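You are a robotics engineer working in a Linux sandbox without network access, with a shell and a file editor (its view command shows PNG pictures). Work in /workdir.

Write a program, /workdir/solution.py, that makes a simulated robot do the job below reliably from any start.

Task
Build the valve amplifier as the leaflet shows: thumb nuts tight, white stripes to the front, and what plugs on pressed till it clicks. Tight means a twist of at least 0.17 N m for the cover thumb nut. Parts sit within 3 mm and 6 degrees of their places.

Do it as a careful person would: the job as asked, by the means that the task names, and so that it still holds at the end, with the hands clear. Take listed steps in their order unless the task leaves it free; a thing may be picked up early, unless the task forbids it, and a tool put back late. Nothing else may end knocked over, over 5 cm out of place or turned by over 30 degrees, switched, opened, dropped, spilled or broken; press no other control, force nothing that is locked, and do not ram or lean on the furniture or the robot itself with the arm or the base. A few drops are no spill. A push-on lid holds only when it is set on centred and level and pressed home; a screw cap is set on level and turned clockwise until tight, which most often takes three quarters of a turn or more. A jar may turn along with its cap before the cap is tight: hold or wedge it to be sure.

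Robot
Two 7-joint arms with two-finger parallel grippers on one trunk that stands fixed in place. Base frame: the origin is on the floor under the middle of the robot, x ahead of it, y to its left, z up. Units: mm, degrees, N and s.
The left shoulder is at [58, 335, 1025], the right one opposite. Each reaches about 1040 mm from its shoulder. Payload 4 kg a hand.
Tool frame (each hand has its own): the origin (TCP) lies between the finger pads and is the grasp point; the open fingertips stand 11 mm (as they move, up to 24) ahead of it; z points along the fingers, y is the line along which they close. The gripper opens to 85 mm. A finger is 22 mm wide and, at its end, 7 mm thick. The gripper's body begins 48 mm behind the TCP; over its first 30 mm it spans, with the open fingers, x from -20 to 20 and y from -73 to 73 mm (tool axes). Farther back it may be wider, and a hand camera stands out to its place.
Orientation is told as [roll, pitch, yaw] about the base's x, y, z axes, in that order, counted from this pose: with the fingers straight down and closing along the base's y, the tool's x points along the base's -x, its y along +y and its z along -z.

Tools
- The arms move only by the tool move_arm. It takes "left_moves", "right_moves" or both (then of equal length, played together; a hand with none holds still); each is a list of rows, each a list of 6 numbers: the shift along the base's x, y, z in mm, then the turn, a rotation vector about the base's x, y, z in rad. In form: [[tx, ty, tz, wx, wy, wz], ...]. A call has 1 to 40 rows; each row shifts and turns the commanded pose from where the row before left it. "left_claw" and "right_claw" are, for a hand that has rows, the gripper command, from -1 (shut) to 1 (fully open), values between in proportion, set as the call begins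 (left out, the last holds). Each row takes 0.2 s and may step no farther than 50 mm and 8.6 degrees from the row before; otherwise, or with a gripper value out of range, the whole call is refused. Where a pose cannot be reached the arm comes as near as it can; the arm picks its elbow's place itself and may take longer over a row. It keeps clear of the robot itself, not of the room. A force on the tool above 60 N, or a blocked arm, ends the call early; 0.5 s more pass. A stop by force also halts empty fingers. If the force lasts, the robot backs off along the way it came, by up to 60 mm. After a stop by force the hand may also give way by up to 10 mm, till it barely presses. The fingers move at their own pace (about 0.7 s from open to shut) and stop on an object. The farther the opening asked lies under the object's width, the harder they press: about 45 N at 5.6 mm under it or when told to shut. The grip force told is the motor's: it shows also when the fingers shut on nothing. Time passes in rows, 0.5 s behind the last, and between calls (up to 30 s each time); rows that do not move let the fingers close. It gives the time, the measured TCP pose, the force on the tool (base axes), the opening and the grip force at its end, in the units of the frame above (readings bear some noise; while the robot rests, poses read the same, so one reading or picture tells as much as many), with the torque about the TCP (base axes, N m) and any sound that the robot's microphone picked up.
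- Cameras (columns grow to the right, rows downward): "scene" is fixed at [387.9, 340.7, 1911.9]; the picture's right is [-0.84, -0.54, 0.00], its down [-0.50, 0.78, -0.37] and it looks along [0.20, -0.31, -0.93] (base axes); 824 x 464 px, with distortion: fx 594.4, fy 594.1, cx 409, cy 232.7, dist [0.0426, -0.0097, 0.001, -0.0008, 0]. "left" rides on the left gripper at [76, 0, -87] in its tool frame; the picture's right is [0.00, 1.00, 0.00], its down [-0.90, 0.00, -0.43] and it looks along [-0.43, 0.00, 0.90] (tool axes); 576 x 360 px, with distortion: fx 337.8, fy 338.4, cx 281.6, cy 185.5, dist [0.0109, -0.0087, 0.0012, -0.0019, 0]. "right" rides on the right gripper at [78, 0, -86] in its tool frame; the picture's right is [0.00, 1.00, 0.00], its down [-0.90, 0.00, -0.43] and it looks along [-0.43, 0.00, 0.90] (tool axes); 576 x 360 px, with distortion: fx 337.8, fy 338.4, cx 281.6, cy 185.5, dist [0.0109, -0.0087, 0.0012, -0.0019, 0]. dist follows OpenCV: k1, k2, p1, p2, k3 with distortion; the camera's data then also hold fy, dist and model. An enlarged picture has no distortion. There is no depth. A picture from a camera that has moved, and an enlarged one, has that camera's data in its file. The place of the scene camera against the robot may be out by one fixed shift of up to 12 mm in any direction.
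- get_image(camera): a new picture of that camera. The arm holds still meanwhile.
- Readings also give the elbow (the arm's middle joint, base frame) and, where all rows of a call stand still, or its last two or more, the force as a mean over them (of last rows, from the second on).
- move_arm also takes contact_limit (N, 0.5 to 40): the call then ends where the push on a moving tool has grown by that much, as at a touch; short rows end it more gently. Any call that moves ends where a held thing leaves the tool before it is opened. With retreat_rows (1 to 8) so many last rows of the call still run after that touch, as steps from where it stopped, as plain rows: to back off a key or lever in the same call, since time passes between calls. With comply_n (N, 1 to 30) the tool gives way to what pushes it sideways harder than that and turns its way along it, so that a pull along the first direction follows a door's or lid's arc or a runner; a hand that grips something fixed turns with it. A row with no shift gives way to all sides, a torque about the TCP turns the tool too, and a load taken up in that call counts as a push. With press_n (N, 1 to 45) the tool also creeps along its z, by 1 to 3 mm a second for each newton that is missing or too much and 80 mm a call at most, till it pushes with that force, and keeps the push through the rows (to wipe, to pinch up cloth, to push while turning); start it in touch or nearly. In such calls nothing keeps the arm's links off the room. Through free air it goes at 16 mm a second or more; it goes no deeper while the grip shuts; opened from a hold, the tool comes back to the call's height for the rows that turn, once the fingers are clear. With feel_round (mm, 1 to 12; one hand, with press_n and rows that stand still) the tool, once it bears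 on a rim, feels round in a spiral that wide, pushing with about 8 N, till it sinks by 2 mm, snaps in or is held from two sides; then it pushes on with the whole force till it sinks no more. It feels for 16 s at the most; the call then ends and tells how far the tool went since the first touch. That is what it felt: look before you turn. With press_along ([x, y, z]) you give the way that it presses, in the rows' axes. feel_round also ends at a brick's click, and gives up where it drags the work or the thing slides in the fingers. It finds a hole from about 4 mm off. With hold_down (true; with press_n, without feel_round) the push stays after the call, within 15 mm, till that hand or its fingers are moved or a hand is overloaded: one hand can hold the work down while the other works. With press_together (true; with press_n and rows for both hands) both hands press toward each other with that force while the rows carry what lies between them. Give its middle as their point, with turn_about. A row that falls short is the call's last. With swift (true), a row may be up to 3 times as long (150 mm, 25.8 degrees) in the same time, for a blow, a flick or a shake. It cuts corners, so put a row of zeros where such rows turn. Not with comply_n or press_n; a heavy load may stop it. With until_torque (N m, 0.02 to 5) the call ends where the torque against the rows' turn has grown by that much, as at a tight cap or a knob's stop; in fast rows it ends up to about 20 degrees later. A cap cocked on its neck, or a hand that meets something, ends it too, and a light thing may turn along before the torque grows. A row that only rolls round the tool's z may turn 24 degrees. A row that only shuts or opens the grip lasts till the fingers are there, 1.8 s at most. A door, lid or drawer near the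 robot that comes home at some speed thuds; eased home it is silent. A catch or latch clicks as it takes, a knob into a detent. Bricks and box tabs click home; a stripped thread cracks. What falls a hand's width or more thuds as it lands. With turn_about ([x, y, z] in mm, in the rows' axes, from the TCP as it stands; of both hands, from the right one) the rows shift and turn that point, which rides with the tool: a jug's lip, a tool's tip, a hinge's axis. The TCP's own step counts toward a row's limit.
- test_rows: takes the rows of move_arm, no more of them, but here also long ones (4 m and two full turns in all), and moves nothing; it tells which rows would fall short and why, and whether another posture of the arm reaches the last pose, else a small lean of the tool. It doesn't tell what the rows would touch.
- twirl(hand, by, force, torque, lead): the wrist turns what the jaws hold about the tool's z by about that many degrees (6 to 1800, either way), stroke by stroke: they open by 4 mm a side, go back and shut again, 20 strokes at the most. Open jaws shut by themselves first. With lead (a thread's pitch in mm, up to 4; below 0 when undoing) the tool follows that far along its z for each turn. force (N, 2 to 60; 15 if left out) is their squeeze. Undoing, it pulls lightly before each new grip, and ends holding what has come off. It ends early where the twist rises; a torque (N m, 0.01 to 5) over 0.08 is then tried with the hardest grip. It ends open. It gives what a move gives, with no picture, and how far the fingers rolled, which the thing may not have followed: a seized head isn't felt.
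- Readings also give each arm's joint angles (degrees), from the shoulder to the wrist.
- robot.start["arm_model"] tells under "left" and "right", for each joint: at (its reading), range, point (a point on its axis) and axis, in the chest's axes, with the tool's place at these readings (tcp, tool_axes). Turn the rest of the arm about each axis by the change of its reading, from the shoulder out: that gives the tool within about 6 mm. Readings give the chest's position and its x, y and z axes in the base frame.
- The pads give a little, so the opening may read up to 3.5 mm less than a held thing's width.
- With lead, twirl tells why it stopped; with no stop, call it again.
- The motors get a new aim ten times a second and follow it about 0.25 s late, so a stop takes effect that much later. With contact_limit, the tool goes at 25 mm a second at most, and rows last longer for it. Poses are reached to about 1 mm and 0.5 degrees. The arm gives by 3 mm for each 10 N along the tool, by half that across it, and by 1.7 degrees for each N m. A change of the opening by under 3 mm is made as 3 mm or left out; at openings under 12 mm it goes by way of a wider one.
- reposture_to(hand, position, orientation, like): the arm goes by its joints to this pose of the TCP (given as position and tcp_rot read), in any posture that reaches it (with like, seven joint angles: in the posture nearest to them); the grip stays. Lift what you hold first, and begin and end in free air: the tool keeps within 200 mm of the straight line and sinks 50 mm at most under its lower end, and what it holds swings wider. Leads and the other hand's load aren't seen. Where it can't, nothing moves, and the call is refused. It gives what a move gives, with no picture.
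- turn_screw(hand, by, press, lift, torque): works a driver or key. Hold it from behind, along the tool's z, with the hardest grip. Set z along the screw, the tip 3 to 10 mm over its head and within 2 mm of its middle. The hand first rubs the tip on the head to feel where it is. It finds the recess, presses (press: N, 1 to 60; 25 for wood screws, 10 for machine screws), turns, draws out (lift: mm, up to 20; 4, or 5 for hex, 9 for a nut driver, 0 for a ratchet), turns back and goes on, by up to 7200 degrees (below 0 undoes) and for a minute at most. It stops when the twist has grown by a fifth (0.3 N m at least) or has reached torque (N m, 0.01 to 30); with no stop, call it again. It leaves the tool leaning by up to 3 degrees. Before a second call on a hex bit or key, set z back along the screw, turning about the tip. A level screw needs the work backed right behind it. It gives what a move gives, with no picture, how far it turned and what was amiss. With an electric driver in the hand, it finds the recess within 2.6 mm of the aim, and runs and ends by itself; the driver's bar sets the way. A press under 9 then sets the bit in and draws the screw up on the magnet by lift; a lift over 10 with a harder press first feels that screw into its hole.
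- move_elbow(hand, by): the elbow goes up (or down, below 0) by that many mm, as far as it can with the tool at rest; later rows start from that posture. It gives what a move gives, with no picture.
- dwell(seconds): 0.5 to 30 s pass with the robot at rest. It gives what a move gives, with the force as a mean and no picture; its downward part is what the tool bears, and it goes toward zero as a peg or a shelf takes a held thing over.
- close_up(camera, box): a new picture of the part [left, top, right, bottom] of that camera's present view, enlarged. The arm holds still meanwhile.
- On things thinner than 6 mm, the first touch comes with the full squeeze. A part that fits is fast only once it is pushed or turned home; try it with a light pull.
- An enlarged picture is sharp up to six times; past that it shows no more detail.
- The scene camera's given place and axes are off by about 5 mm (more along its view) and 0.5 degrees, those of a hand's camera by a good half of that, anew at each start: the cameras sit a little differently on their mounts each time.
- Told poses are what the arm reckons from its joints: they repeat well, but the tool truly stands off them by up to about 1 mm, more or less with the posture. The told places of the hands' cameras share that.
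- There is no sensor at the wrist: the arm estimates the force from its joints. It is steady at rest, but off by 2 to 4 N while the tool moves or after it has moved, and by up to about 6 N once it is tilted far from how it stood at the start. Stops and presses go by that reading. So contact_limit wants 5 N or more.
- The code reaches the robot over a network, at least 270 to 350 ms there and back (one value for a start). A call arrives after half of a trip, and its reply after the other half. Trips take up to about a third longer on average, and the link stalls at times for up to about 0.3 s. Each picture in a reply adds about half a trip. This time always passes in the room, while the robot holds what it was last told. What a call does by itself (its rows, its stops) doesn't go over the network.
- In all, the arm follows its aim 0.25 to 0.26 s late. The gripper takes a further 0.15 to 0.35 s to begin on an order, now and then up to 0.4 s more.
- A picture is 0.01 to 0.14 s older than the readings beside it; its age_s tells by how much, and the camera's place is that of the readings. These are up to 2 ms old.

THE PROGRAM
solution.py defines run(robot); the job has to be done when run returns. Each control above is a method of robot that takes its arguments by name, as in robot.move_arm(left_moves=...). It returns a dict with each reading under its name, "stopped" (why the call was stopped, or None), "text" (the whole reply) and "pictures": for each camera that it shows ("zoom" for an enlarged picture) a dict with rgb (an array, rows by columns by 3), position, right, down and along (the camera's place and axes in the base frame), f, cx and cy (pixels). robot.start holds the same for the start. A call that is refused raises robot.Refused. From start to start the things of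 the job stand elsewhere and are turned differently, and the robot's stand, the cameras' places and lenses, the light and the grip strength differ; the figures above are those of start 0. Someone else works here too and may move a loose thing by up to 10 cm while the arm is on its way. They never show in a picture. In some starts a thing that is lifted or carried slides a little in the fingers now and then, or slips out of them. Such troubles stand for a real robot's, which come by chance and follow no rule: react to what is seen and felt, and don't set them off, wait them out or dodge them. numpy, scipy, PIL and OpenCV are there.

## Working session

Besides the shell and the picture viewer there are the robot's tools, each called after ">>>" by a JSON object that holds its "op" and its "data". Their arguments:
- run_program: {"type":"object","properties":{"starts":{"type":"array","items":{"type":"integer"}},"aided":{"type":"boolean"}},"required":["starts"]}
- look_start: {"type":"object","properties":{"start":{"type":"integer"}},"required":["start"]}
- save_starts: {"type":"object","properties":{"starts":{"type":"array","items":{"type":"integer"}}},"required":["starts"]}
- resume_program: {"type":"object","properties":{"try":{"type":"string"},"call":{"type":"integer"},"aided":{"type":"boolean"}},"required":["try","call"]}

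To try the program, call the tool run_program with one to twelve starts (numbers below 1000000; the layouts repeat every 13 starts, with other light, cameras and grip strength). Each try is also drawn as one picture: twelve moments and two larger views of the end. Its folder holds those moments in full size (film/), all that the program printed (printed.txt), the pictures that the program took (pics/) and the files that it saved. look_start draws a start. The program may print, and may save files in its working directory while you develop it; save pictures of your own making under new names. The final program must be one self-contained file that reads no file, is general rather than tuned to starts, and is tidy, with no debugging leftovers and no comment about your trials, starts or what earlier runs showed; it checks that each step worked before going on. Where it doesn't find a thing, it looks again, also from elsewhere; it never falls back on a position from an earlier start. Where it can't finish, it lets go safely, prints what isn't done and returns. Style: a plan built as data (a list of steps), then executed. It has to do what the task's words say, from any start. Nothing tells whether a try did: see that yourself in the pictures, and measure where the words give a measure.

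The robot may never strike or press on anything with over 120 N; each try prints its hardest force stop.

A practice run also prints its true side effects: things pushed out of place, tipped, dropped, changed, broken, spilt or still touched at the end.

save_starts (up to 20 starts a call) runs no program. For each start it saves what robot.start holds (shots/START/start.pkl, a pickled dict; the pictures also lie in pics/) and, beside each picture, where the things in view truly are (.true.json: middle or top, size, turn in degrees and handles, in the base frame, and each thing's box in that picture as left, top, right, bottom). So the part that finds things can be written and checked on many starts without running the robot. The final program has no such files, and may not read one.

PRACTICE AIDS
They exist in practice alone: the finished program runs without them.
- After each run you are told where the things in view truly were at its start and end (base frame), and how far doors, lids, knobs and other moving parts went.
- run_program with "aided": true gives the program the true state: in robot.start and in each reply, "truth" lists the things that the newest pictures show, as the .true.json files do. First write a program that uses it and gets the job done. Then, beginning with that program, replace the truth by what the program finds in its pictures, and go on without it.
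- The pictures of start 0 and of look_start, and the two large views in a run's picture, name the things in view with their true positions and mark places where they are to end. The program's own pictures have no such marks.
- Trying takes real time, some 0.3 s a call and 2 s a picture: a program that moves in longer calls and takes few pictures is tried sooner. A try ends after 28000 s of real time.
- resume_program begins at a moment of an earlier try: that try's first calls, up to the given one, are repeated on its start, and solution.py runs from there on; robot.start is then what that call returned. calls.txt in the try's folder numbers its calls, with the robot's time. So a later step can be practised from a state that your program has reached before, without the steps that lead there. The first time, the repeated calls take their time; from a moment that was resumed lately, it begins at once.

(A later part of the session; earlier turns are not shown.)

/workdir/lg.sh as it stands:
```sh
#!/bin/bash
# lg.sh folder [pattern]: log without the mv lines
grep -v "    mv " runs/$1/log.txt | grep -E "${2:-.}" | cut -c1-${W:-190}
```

View /workdir/runs/021_start145/film.png

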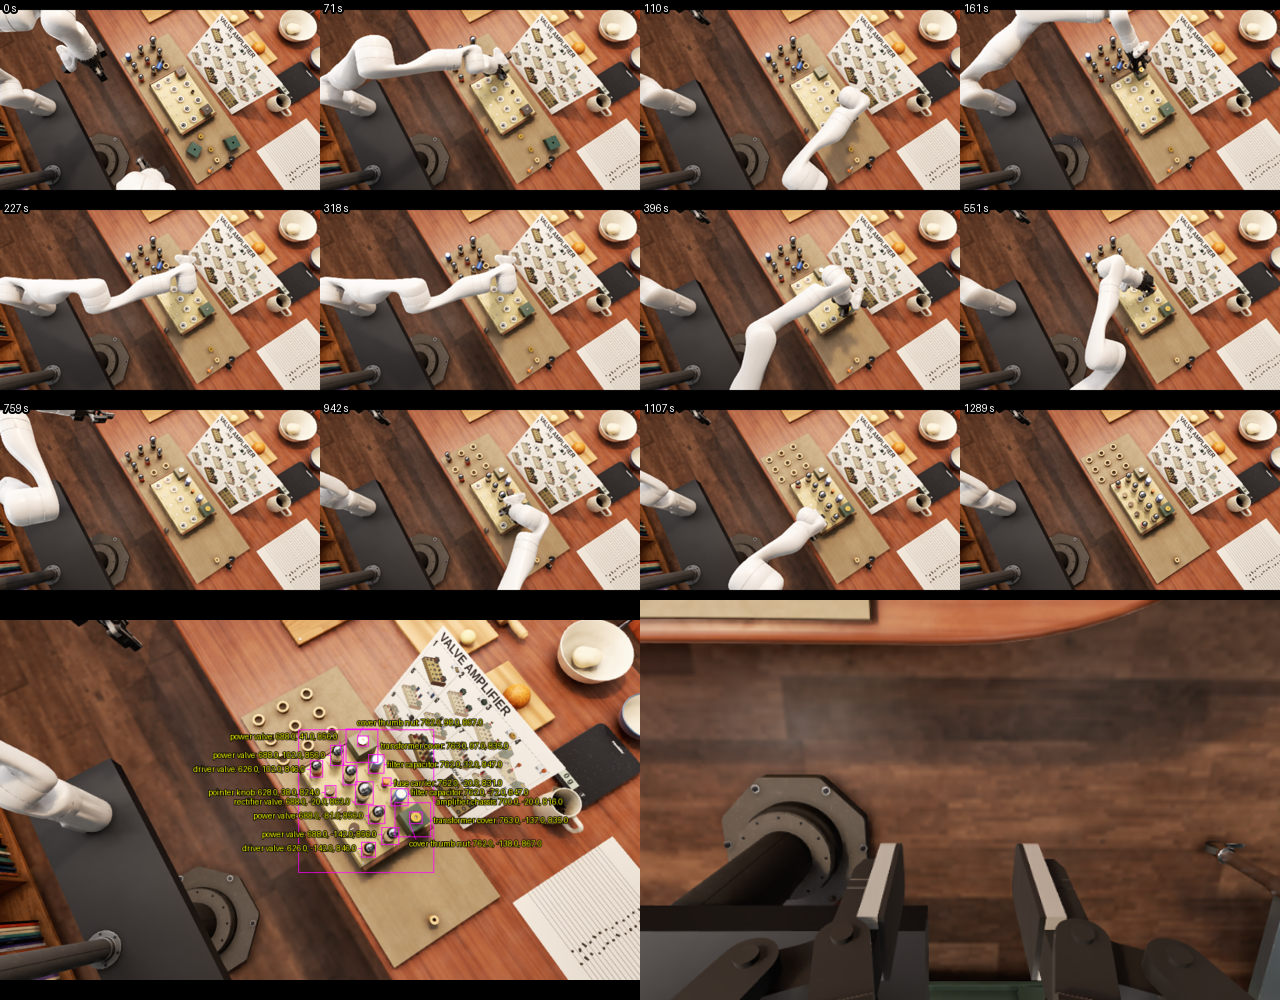

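```bash
cd /workdir && awk -F'[][ ]' '$2>=198 && $2<=216' runs/021_start143/log.txt | grep -vE "chassis 0|review False" | cut -c1-220; OMP_NUM_THREADS=1 python3 vv.py runs/021_start143 35 36 37 38 39
```

```text
[198 v34 459s]     mv r 2 {} at [ 693.4 -186.8  926.3] err [ 0.1  0.2 -0.3] 0.5 F [-0.5  0.3  0.4] Mz 0.1 w 39.9 q [  6  55 -22  43  18  84 104] 
[198 v34 459s] PRINT done: tighten thumb nut 2
[198 v34 459s] == done; next: put on fuse carrier 1 cpu 69 real 1633
[198 v34 459s] plan fuse carrier [ 810.5 -397.8  768.9] 91 right 26.9 margin 9.0 w 18 tilts 14 15 to [ 692. -311.  769.] 90 False
[199 v34 468s]     mv r 17 {'_claw': -0.2} at [ 813.3 -398.2  816.9] err [ 1.3 -0.5 -1.1] 0.7 F [-3.3  1.7  0.9] Mz 0.05 w 33.9 q [-6 64  0 42 -2 59 11] 
[200 v35 468s] review True fuse carrier 90 [ 810.5 -397.8  768.9] [-7.3  1.4  0.1] 0.35 24 2.4 1.0
[200 v35 468s] searched [('fuse carrier', array([ 813., -388.,  769.]), 89)]
[200 v35 468s] plan fuse carrier [ 812.5 -388.3  769. ] 89 right 29.3 margin 9.0 w 18 tilts 15 0 to [ 692. -311.  769.] 90 False
[201 v35 474s]     mv r 13 {'_claw': -0.2} at [ 806.8 -398.3  819.4] err [-1.  -0.3 -0.6] 0.2 F [-1.7  0.8  0.3] Mz 0.05 w 33.9 q [ -1  63  16  47 -20  58 -70] 
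[202 v36 474s] review True fuse carrier 89 [ 812.5 -388.3  769. ] [1.9 1.4 0. ] 0.85 58 4.0 2.9
[203 v36 476s]     mv r 1 {} at [ 809.7 -396.1  819.3] err [-0.   0.3 -1.2] 0.2 F [-1.7  0.3  0.8] Mz 0.26 w 33.9 q [  0  63  17  46 -19  58 -70] 
[204 v36 478s]     mv r 4 {'limit': 9} at [ 808.9 -396.4  789.7] err [-0.8  0.  -0.3] 0.2 F [-2.6  1.4  2.7] Mz 0.28 w 33.9 q [  0  65  16  48 -20  54 -70] 
[205 v37 478s] at grasp 1.0 94 4.2 [-0.6  0.2  0.3 -0.2 -0.   1.6] hand off [ 0.2 -0.2  0.2]
[206 v37 480s]     mv r 1 {'_claw': -1.0} at [ 808.9 -396.3  789.7] err [-0.8  0.1 -0.5] 0.1 F [-2.8  1.5  2.8] Mz 0.26 w 17.8 q [  0  65  16  48 -20  54 -70] 
[207 v37 481s]     mv r 2 {} at [ 809.4 -396.7  812.2] err [-0.3 -0.3 -0. ] 0.1 F [-1.4  0.5  2. ] Mz 0.08 w 17.8 q [  0  63  16  47 -19  57 -70] 
[208 v37 483s]     mv r 4 {} at [ 690.8 -317.8  805. ] err [-1.2 -0.1 -0.3] 0.3 F [-0.8  1.   0.5] Mz 0.17 w 17.8 q [  9  57  19  61 -17  65 -81] 
[209 v38 483s] held 0.88 82 3.9 [[-0.2  0.3 -0.2] [-0.  -0.1  0.6]] 0.82 77 3.93 [[ 0.6  0.4 -1.4] [ 0.  -2.5  0.6]]
[209 v38 483s] line up [-1.  -0.2 14.4] 0.9 1.32
[210 v38 485s]     mv r 3 {'limit': 9} at [ 692.4 -317.5  794.4] err [ 0.2 -0.  -0.2] 0.2 F [-1.7  1.   0.7] Mz 0.12 w 17.8 q [ 10  58  19  61 -18  63 -82] 
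[211 v38 487s]     mv r 4 {'limit': 7} at [ 693.1 -317.6  790.9] err [ 0.9 -0.1  4.3] 0.3 F [-3.5  0.8  6.5] Mz 0.12 w 17.8 q [ 10  58  19  61 -18  63 -82] 
[211 v38 487s] lowered 0.3
[212 v38 488s]     mv r 1 {'_claw': -0.2} at [ 693.  -317.6  790.9] err [ 0.8 -0.1  4.3] 0.2 F [-1.2  0.3  1.3] Mz 0.11 w 33.9 q [ 10  58  19  61 -18  63 -82] 
[213 v38 490s]     mv r 2 {} at [ 692.3 -318.   815.6] err [ 0.1 -0.5 -0.4] 0.2 F [-2.3  1.   1.8] Mz 0.15 w 33.9 q [ 10  56  20  60 -17  66 -82] 
[213 v38 490s] plan fuse carrier [ 692. -308.  769.] 90 right 15.9 margin 9.0 w 18 tilts 30 60 to [695.9 -69.  833.5] 0 True
[214 v38 492s]     mv r 4 {'_claw': -0.2} at [ 692.1 -332.7  818.2] err [ 0.1  1.  -0.1] 0.2 F [-2.2  1.7  2.2] Mz -0.12 w 33.9 q [-13  61   4  55 -34  75 -63] 
[215 v39 492s] review True fuse carrier 90 [ 692. -308.  769.] [ 3.  -8.6 -0. ] 0.45 28 1.6 1.9
[215 v39 492s] searched [('fuse carrier', array([ 696., -315.,  777.]), 180)]
[215 v39 492s] 
[215 v39 492s] PRINT   no fuse carrier can be gripped
[216 v39 501s] 
[216 v39 501s] PRINT   no fuse carrier can be gripped
```

View /workdir/view/vv.png

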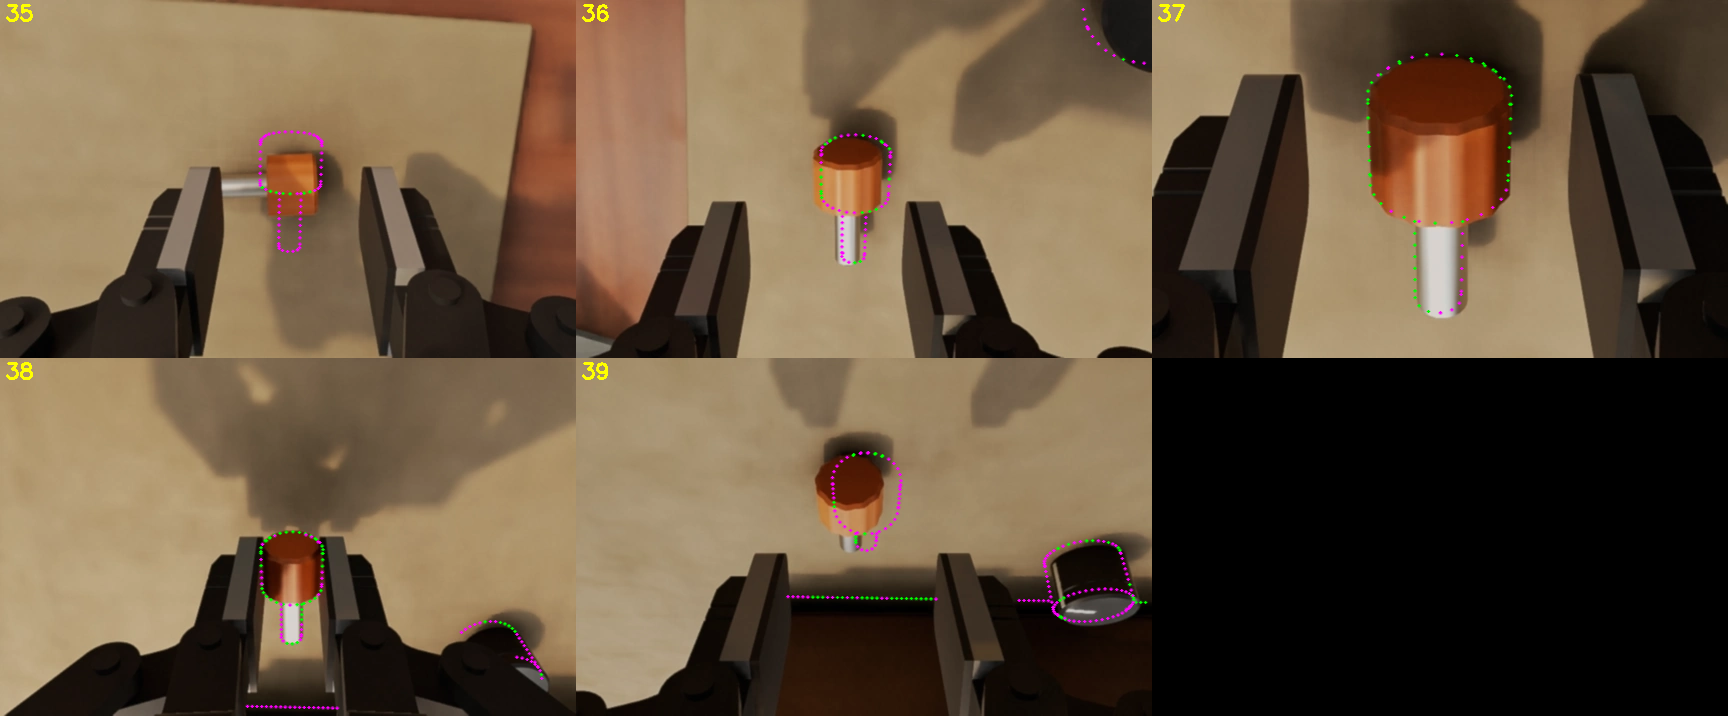

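```bash
cd /workdir && W=200 ./lg.sh 021_start144 'plan|PRINT|call move|repost|searched' | sed -n '1,200p' | awk '/put on rectifier 1/{f=1} /done: put on capacitor 2/{f=1} f' | head -70
```

```text
[364 v68 754s] PRINT done: put on capacitor 2
[364 v68 754s] plan rectifier [735.4 335.1 816.1] 0 left 1.3 margin 9.0 w 36 tilts 10 10 to [687.6 -19.6 822.9] 0 True
[366 v69 762s] plan rectifier [735.2 335.5 816.3] 1 left 1.9 margin 9.0 w 36 tilts 9 10 to [687.6 -19.6 822.9] 0 True
[375 v71 781s] PRINT   the left hand fell short
[381 v72 791s]   call move_arm {'contact_limit': 9} stopped in row 2 (left hand): the force on the tool changed by as much as was asked; the commanded pose now li ['heard: thud'] [0.5, -0.5, -0.6] 34.
[382 v72 792s]   call move_arm {'contact_limit': 9} stopped in row 1 (left hand): the force on the tool changed by as much as was asked; the commanded pose now li [] [-0.6, 0.4, -0.2] 34.7 []
[382 v72 792s] PRINT   the rectifier met something on its way
[387 v73 800s]   call move_arm {'contact_limit': 9} stopped in row 3 (left hand): the force on the tool changed by as much as was asked; the commanded pose now li [] [-0.9, 0.0, 0.0] 34.7 []
[388 v73 802s]   call move_arm {'contact_limit': 9} stopped in row 1 (left hand): the force on the tool changed by as much as was asked; the commanded pose now li [] [-0.2, 1.6, 0.3] 34.7 []
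[388 v73 802s] PRINT   the rectifier met something on its way
[390 v73 805s] PRINT   a pose is out of the left hand's reach
[392 v73 809s] PRINT   a pose is out of the left hand's reach
[394 v73 812s] PRINT   a pose is out of the left hand's reach
[397 v73 820s]   call move_arm {'contact_limit': 7} stopped in row 19 (left hand): the force on the tool changed by as much as was asked; the commanded pose now l [] [0.1, 0.2, 1.3] 34.7 []
[401 v74 825s] searched [('rectifier', array([769., 307., 780.]), 93)]
[401 v74 825s] PRINT   no rectifier can be gripped
[401 v74 825s] PRINT FAILED put on rectifier 1
[402 v74 837s] plan power valve [735.8 264.9 809. ] 0 left 0.6 margin 9.0 w 28 tilts 10 10 to [687.3 102.4 822.9] 0 True
[404 v75 841s] searched []
[406 v76 844s] searched [('power valve', array([739., 216., 777.]), 89)]
[406 v76 844s] plan power valve [575.7 265.9 809.1] 0 left 0.7 margin 9.0 w 28 tilts 10 10 to [687.3 102.4 822.9] 0 True
[408 v77 848s] searched []
[410 v78 850s] searched []
[412 v79 854s] searched []
[414 v80 858s] searched []
[417 v82 861s] searched []
[421 v84 872s] searched []
[425 v86 890s] searched []
[429 v88 909s] searched []
[433 v90 924s] searched []
[437 v92 935s] searched []
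[441 v94 944s] searched []
[445 v96 952s] searched []
[449 v98 961s] searched []
[453 v100 970s] searched []
[457 v102 980s] searched []
[461 v104 988s] searched []
[461 v104 988s] plan power valve [655.4 335.7 809.1] 0 left 1.4 margin 9.0 w 28 tilts 10 10 to [687.3 102.4 822.9] 0 True
[464 v105 1000s] searched []
[479 v109 1022s]   call move_arm {'press_n': 28, 'press_along': [0, 0, -1]} None ['heard: snap'] [-6.1, 0.9, 23.2] 28.0 []
[480 v109 1024s]   call move_arm {'press_n': 6, 'press_along': [0, 0, -1]} None [] [0.1, -0.8, 6.8] 28.0 []
[486 v111 1032s] PRINT done: put on power valve 1
[486 v111 1032s] plan power valve [655.7 195.5 809.1] 0 left 0.7 margin 9.0 w 28 tilts 10 10 to [687.7  41.3 823.3] 0 True
[488 v112 1036s] searched []
[488 v112 1036s] plan power valve [654.4 194.9 809. ] 0 left 1.0 margin 9.0 w 28 tilts 10 10 to [687.7  41.3 823.3] 0 True
[490 v113 1040s] searched []
[503 v117 1063s]   call move_arm {'contact_limit': 7} stopped in row 9 (left hand): the force on the tool changed by as much as was asked; the commanded pose now li [] [1.0, 0.9, 0.4] 28.0 []
[504 v117 1064s]   call move_arm {'press_n': 28, 'press_along': [0, 0, -1]} None ['heard: snap'] [-5.8, 4.8, 20.9] 28.0 []
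[505 v117 1066s]   call move_arm {'press_n': 6, 'press_along': [0, 0, -1]} None [] [-1.1, 2.8, 6.4] 28.0 []
[511 v119 1073s] PRINT done: put on power valve 2
[511 v119 1073s] plan power valve [739.4 218.7 776.8] 92 left 41.1 margin 5.0 w 31 tilts 28 33 to [ 698.  -225.5  776.6] 90 False
[513 v120 1088s] searched []
[515 v121 1091s] searched [('power valve', array([738., 220., 777.]), 90)]
[517 v122 1094s] searched []
[519 v123 1099s] searched []
[522 v125 1103s] searched []
[526 v127 1112s] searched []
[530 v129 1126s] searched []
[534 v131 1145s] searched []
[538 v133 1160s] searched []
[542 v135 1172s] searched []
[546 v137 1182s] searched []
[550 v139 1190s] searched []
[554 v141 1199s] searched []
[558 v143 1208s] searched []
[562 v145 1217s] searched []
[566 v147 1226s] searched []
[566 v147 1226s] plan power valve [739.  218.5 776.8] 92 left 45.1 margin 5.0 w 31 tilts 28 33 to [ 698.  -225.5  776.6] 90 False
[569 v148 1248s] searched []
[571 v149 1252s] searched [('power valve', array([739., 219., 777.]), 91)]
```

```bash
cd /workdir && awk -F'[][ ]' '$2>=364 && $2<=401' runs/021_start144/log.txt | grep -vE "chassis 0|review False" | cut -c1-260; OMP_NUM_THREADS=1 python3 vv.py runs/021_start144 69 70 71 72 73 74
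```

```text
[364 v68 754s] stripe 150 True 10 0.0
[364 v68 754s] check capacitor True 0.94 180 [ 0.2 -0.7  1.9] 1.0 -0.1
[364 v68 754s] PRINT done: put on capacitor 2
[364 v68 754s] == done; next: put on rectifier 1 cpu 64 real 2200
[364 v68 754s] plan rectifier [735.4 335.1 816.1] 0 left 1.3 margin 9.0 w 36 tilts 10 10 to [687.6 -19.6 822.9] 0 True
[365 v68 762s]     mv l 11 {'_claw': 0.41} at [617.6 386.8 981.9] err [-0.2 -1.6  0.1] 0.3 F [ 0.7 -0.9  0.4] Mz 0.14 w 60.0 q [-25  22  -7 104 -44  33 147] 
[366 v69 762s] review True rectifier 0 [735.4 335.1 816.1] [-0.1  0.4  0.2] 0.82 69 3.0 3.1
[366 v69 762s] stripe 150 True 10 2.0
[366 v69 762s] plan rectifier [735.2 335.5 816.3] 1 left 1.9 margin 9.0 w 36 tilts 9 10 to [687.6 -19.6 822.9] 0 True
[367 v69 768s]     mv l 11 {'_claw': 0.22} at [732.2 336.2 899.2] err [-0.3 -0.3 -0.4] 0.2 F [-0.9  0.4  0.7] Mz 0.11 w 52.0 q [ 12  53  34  57 -33  70  38] 
[368 v70 768s] review True rectifier 0 [735.2 335.5 816.3] [-0.1 -0.5 -0. ] 0.92 69 2.9 2.8
[369 v70 770s]     mv l 1 {} at [731.8 335.7 899.2] err [-0.4 -0.4  0.1] 0.1 F [-0.7  0.1 -0.1] Mz -0.07 w 52.0 q [ 12  52  34  59 -34  68  39] 
[370 v70 773s]     mv l 8 {'limit': 9} at [731.9 335.1 825.7] err [-0.3 -1.  -0.4] 0.1 F [1.1 0.6 1. ] Mz 0.13 w 52.0 q [ 12  56  31  64 -36  59  42] 
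[371 v71 773s] at grasp 0.79 46 3.0 [-0.1  0.2  0.1  0.  -0.1  0. ] hand off [ 0.2  0.2 -0.2]
[372 v71 776s]     mv l 1 {'_claw': -1.0} at [732.4 335.5 826.6] err [ 0.1 -0.5  0.2] 0.1 F [0.9 0.5 0.8] Mz 0.13 w 34.7 q [ 12  56  31  64 -36  59  42] 
[373 v71 777s]     mv l 2 {} at [731.6 335.7 848.5] err [-0.7 -0.3  0.1] 0.1 F [ 0.6 -0.4 -2.3] Mz -0.06 w 34.7 q [ 12  55  32  63 -34  61  41] 
[374 v71 780s]     mv l 11 {} at [687.5  -7.7 904.5] err [1.9 9.9 4.8] 1.8 F [ 0.1 12.4  6.6] Mz -0.01 w 34.7 q [ 37  58  31  41 -29  76  28] 
[375 v71 781s]     mv l 1 {} at [682.6 -32.1 902.2] err [ -3.  -14.5   2.5] 1.5 F [ 1.1 -0.6  7.2] Mz -0.08 w 34.7 q [ 37  59  29  42 -31  75  28] 
[375 v71 781s] 
[375 v71 781s] PRINT   the left hand fell short
[377 v71 785s]     mv l 1 {} at [682.4 -28.  914.4] err [-0.8  2.6 -7.9] 0.4 F [ 1.4  1.1 -0.2] Mz 0.06 w 34.7 q [ 37  58  29  41 -31  76  28] 
[378 v71 786s]     mv l 1 {} at [684.4 -30.6 923.2] err [1.2 0.  0.9] 0.5 F [ 0.6  0.  -0.2] Mz 0.06 w 34.7 q [ 36  58  29  40 -31  77  28] 
[379 v71 789s]     mv l 11 {} at [574.3 337.7 853.8] err [1.2 0.4 0.5] 0.3 F [ 0.3 -0.1  1.5] Mz 0.19 w 34.7 q [ 12  37  27  97 -34  48  77] 
[380 v72 789s] holder 0.96 65 [-0.   0.1 -0.1]
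[380 v72 789s] held 0.4 20 1.88 [[-0.2  0.3 -0. ] [ 0.1 -0.2 -0. ]] 0.58 34 2.08 [[ 0.   0.  -4.4] [ 0.1 -6.3  0. ]]
[380 v72 789s] line up [-1.9  3.6 24. ] 6.0 5.25
[381 v72 791s]   call move_arm {'contact_limit': 9} stopped in row 2 (left hand): the force on the tool changed by as much as was asked; the commanded pose now li ['heard: thud'] [0.5, -0.5, -0.6] 34.7 []
[381 v72 791s]     mv l 2 {'limit': 9} at [573.5 338.3 854.6] err [ 1.5 -0.1  8.6] 2.3 F [ 0.5 -0.5 -0.6] Mz 0.23 w 34.7 q [  8  35  24 100 -37  44  82] 
[382 v72 792s]   call move_arm {'contact_limit': 9} stopped in row 1 (left hand): the force on the tool changed by as much as was asked; the commanded pose now li [] [-0.6, 0.4, -0.2] 34.7 []
[382 v72 792s]     mv l 1 {'limit': 9} at [573.5 337.9 854.4] err [ 1.5 -0.5  8.4] 1.5 F [-0.6  0.4 -0.2] Mz 0.17 w 34.7 q [  7  35  23 101 -38  44  83] 
[382 v72 792s] 
[382 v72 792s] PRINT   the rectifier met something on its way
[384 v72 796s]     mv l 1 {} at [573.6 338.2 874.2] err [ 0.   0.4 -0.1] 0.1 F [ 1.2  0.7 -1.1] Mz 0.03 w 34.7 q [  8  34  24  99 -36  47  80] 
[385 v72 798s]     mv l 6 {} at [732.6 338.2 857.5] err [0.4 0.  0.2] 0.5 F [-0.1  0.  -0.3] Mz 0.17 w 34.7 q [  4  53  24  64 -36  61  71] 
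[386 v73 798s] holder 0.82 50 [-0.1  0.1 -0. ]
[386 v73 798s] held 0.59 37 1.99 [[-0.   0.   0. ] [ 0.1 -0.4  0. ]] 0.26 21 1.81 [[ -0.3  -0.  -12.2] [  0.1  -3.2   0. ]]
[386 v73 798s] line up [ 0.6  0.8 27.7] 0.8 1.07
[387 v73 800s]   call move_arm {'contact_limit': 9} stopped in row 3 (left hand): the force on the tool changed by as much as was asked; the commanded pose now li [] [-0.9, 0.0, 0.0] 34.7 []
[387 v73 800s]     mv l 3 {'limit': 9} at [730.8 338.6 854.5] err [-1.2  0.2  8.5] 0.3 F [-0.9  0.   0. ] Mz 0.17 w 34.7 q [  4  52  23  65 -37  60  72] 
[388 v73 802s]   call move_arm {'contact_limit': 9} stopped in row 1 (left hand): the force on the tool changed by as much as was asked; the commanded pose now li [] [-0.2, 1.6, 0.3] 34.7 []
[388 v73 802s]     mv l 1 {'limit': 9} at [731.1 338.3 854.5] err [-0.9 -0.1  8.5] 0.2 F [-0.2  1.6  0.3] Mz 0.16 w 34.7 q [  4  52  23  65 -36  60  71] 
[388 v73 802s] 
[388 v73 802s] PRINT   the rectifier met something on its way
[390 v73 805s]     mv l 1 {} at [730.8 337.3 874.2] err [-0.2 -0.9 -0.3] 0.2 F [ 1.3  0.5 -0.4] Mz -0.05 w 34.7 q [  4  51  23  64 -36  62  70] 
[390 v73 805s] 
[390 v73 805s] PRINT   a pose is out of the left hand's reach
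[392 v73 809s]     mv l 1 {} at [731.  337.9 893.1] err [ 0.   0.5 -1.3] 0.1 F [ 0.  -0.2 -1.9] Mz 0.03 w 34.7 q [  4  50  23  62 -35  64  69] 
[392 v73 809s] 
[392 v73 809s] PRINT   a pose is out of the left hand's reach
[394 v73 812s]     mv l 1 {} at [731.1 337.5 913.3] err [-0.2 -0.4 -1.4] 0.1 F [ 1.4 -0.5 -1.6] Mz 0.09 w 34.7 q [  4  49  23  60 -34  67  68] 
[394 v73 812s] 
[394 v73 812s] PRINT   a pose is out of the left hand's reach
[396 v73 816s]     mv l 1 {} at [731.1 338.1 933.3] err [-0.1  0.8 -0.6] 0.1 F [ 0.1 -0.5 -1. ] Mz 0.28 w 34.7 q [  4  48  24  58 -33  69  66] 
[397 v73 820s]   call move_arm {'contact_limit': 7} stopped in row 19 (left hand): the force on the tool changed by as much as was asked; the commanded pose now l [] [0.1, 0.2, 1.3] 34.7 []
[397 v73 820s]     mv l 40 {'limit': 7} at [731.3 339.  854.5] err [  0.1   1.7 120.6] 0.1 F [0.1 0.2 1.3] Mz 0.2 w 34.7 q [  3  52  22  65 -36  60  71] 
[398 v73 822s]     mv l 1 {'_claw': 0.13} at [731.1 337.9 854.7] err [-0.2 -1.1  0.2] 0.1 F [0.7 0.  0.5] Mz 0.19 w 48.3 q [  3  52  22  65 -36  59  71] 
[399 v73 824s]     mv l 3 {} at [731.3 338.  914.8] err [ 0.  -1.   0.3] 0.1 F [ 0.4 -0.2 -1.8] Mz -0.07 w 48.3 q [  3  49  23  60 -33  67  67] 
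[400 v73 825s]     mv l 3 {'_claw': 0.41} at [654.6 360.  995.8] err [-1.1 -1.4 -0.2] 0.4 F [ 0.8 -0.3 -1. ] Mz -0.03 w 60.5 q [ 10  29  29  84 -33  54  60] 
[401 v74 825s] searched [('rectifier', array([769., 307., 780.]), 93)]
[401 v74 825s] 
[401 v74 825s] PRINT   no rectifier can be gripped
[401 v74 825s] PRINT FAILED put on rectifier 1
```

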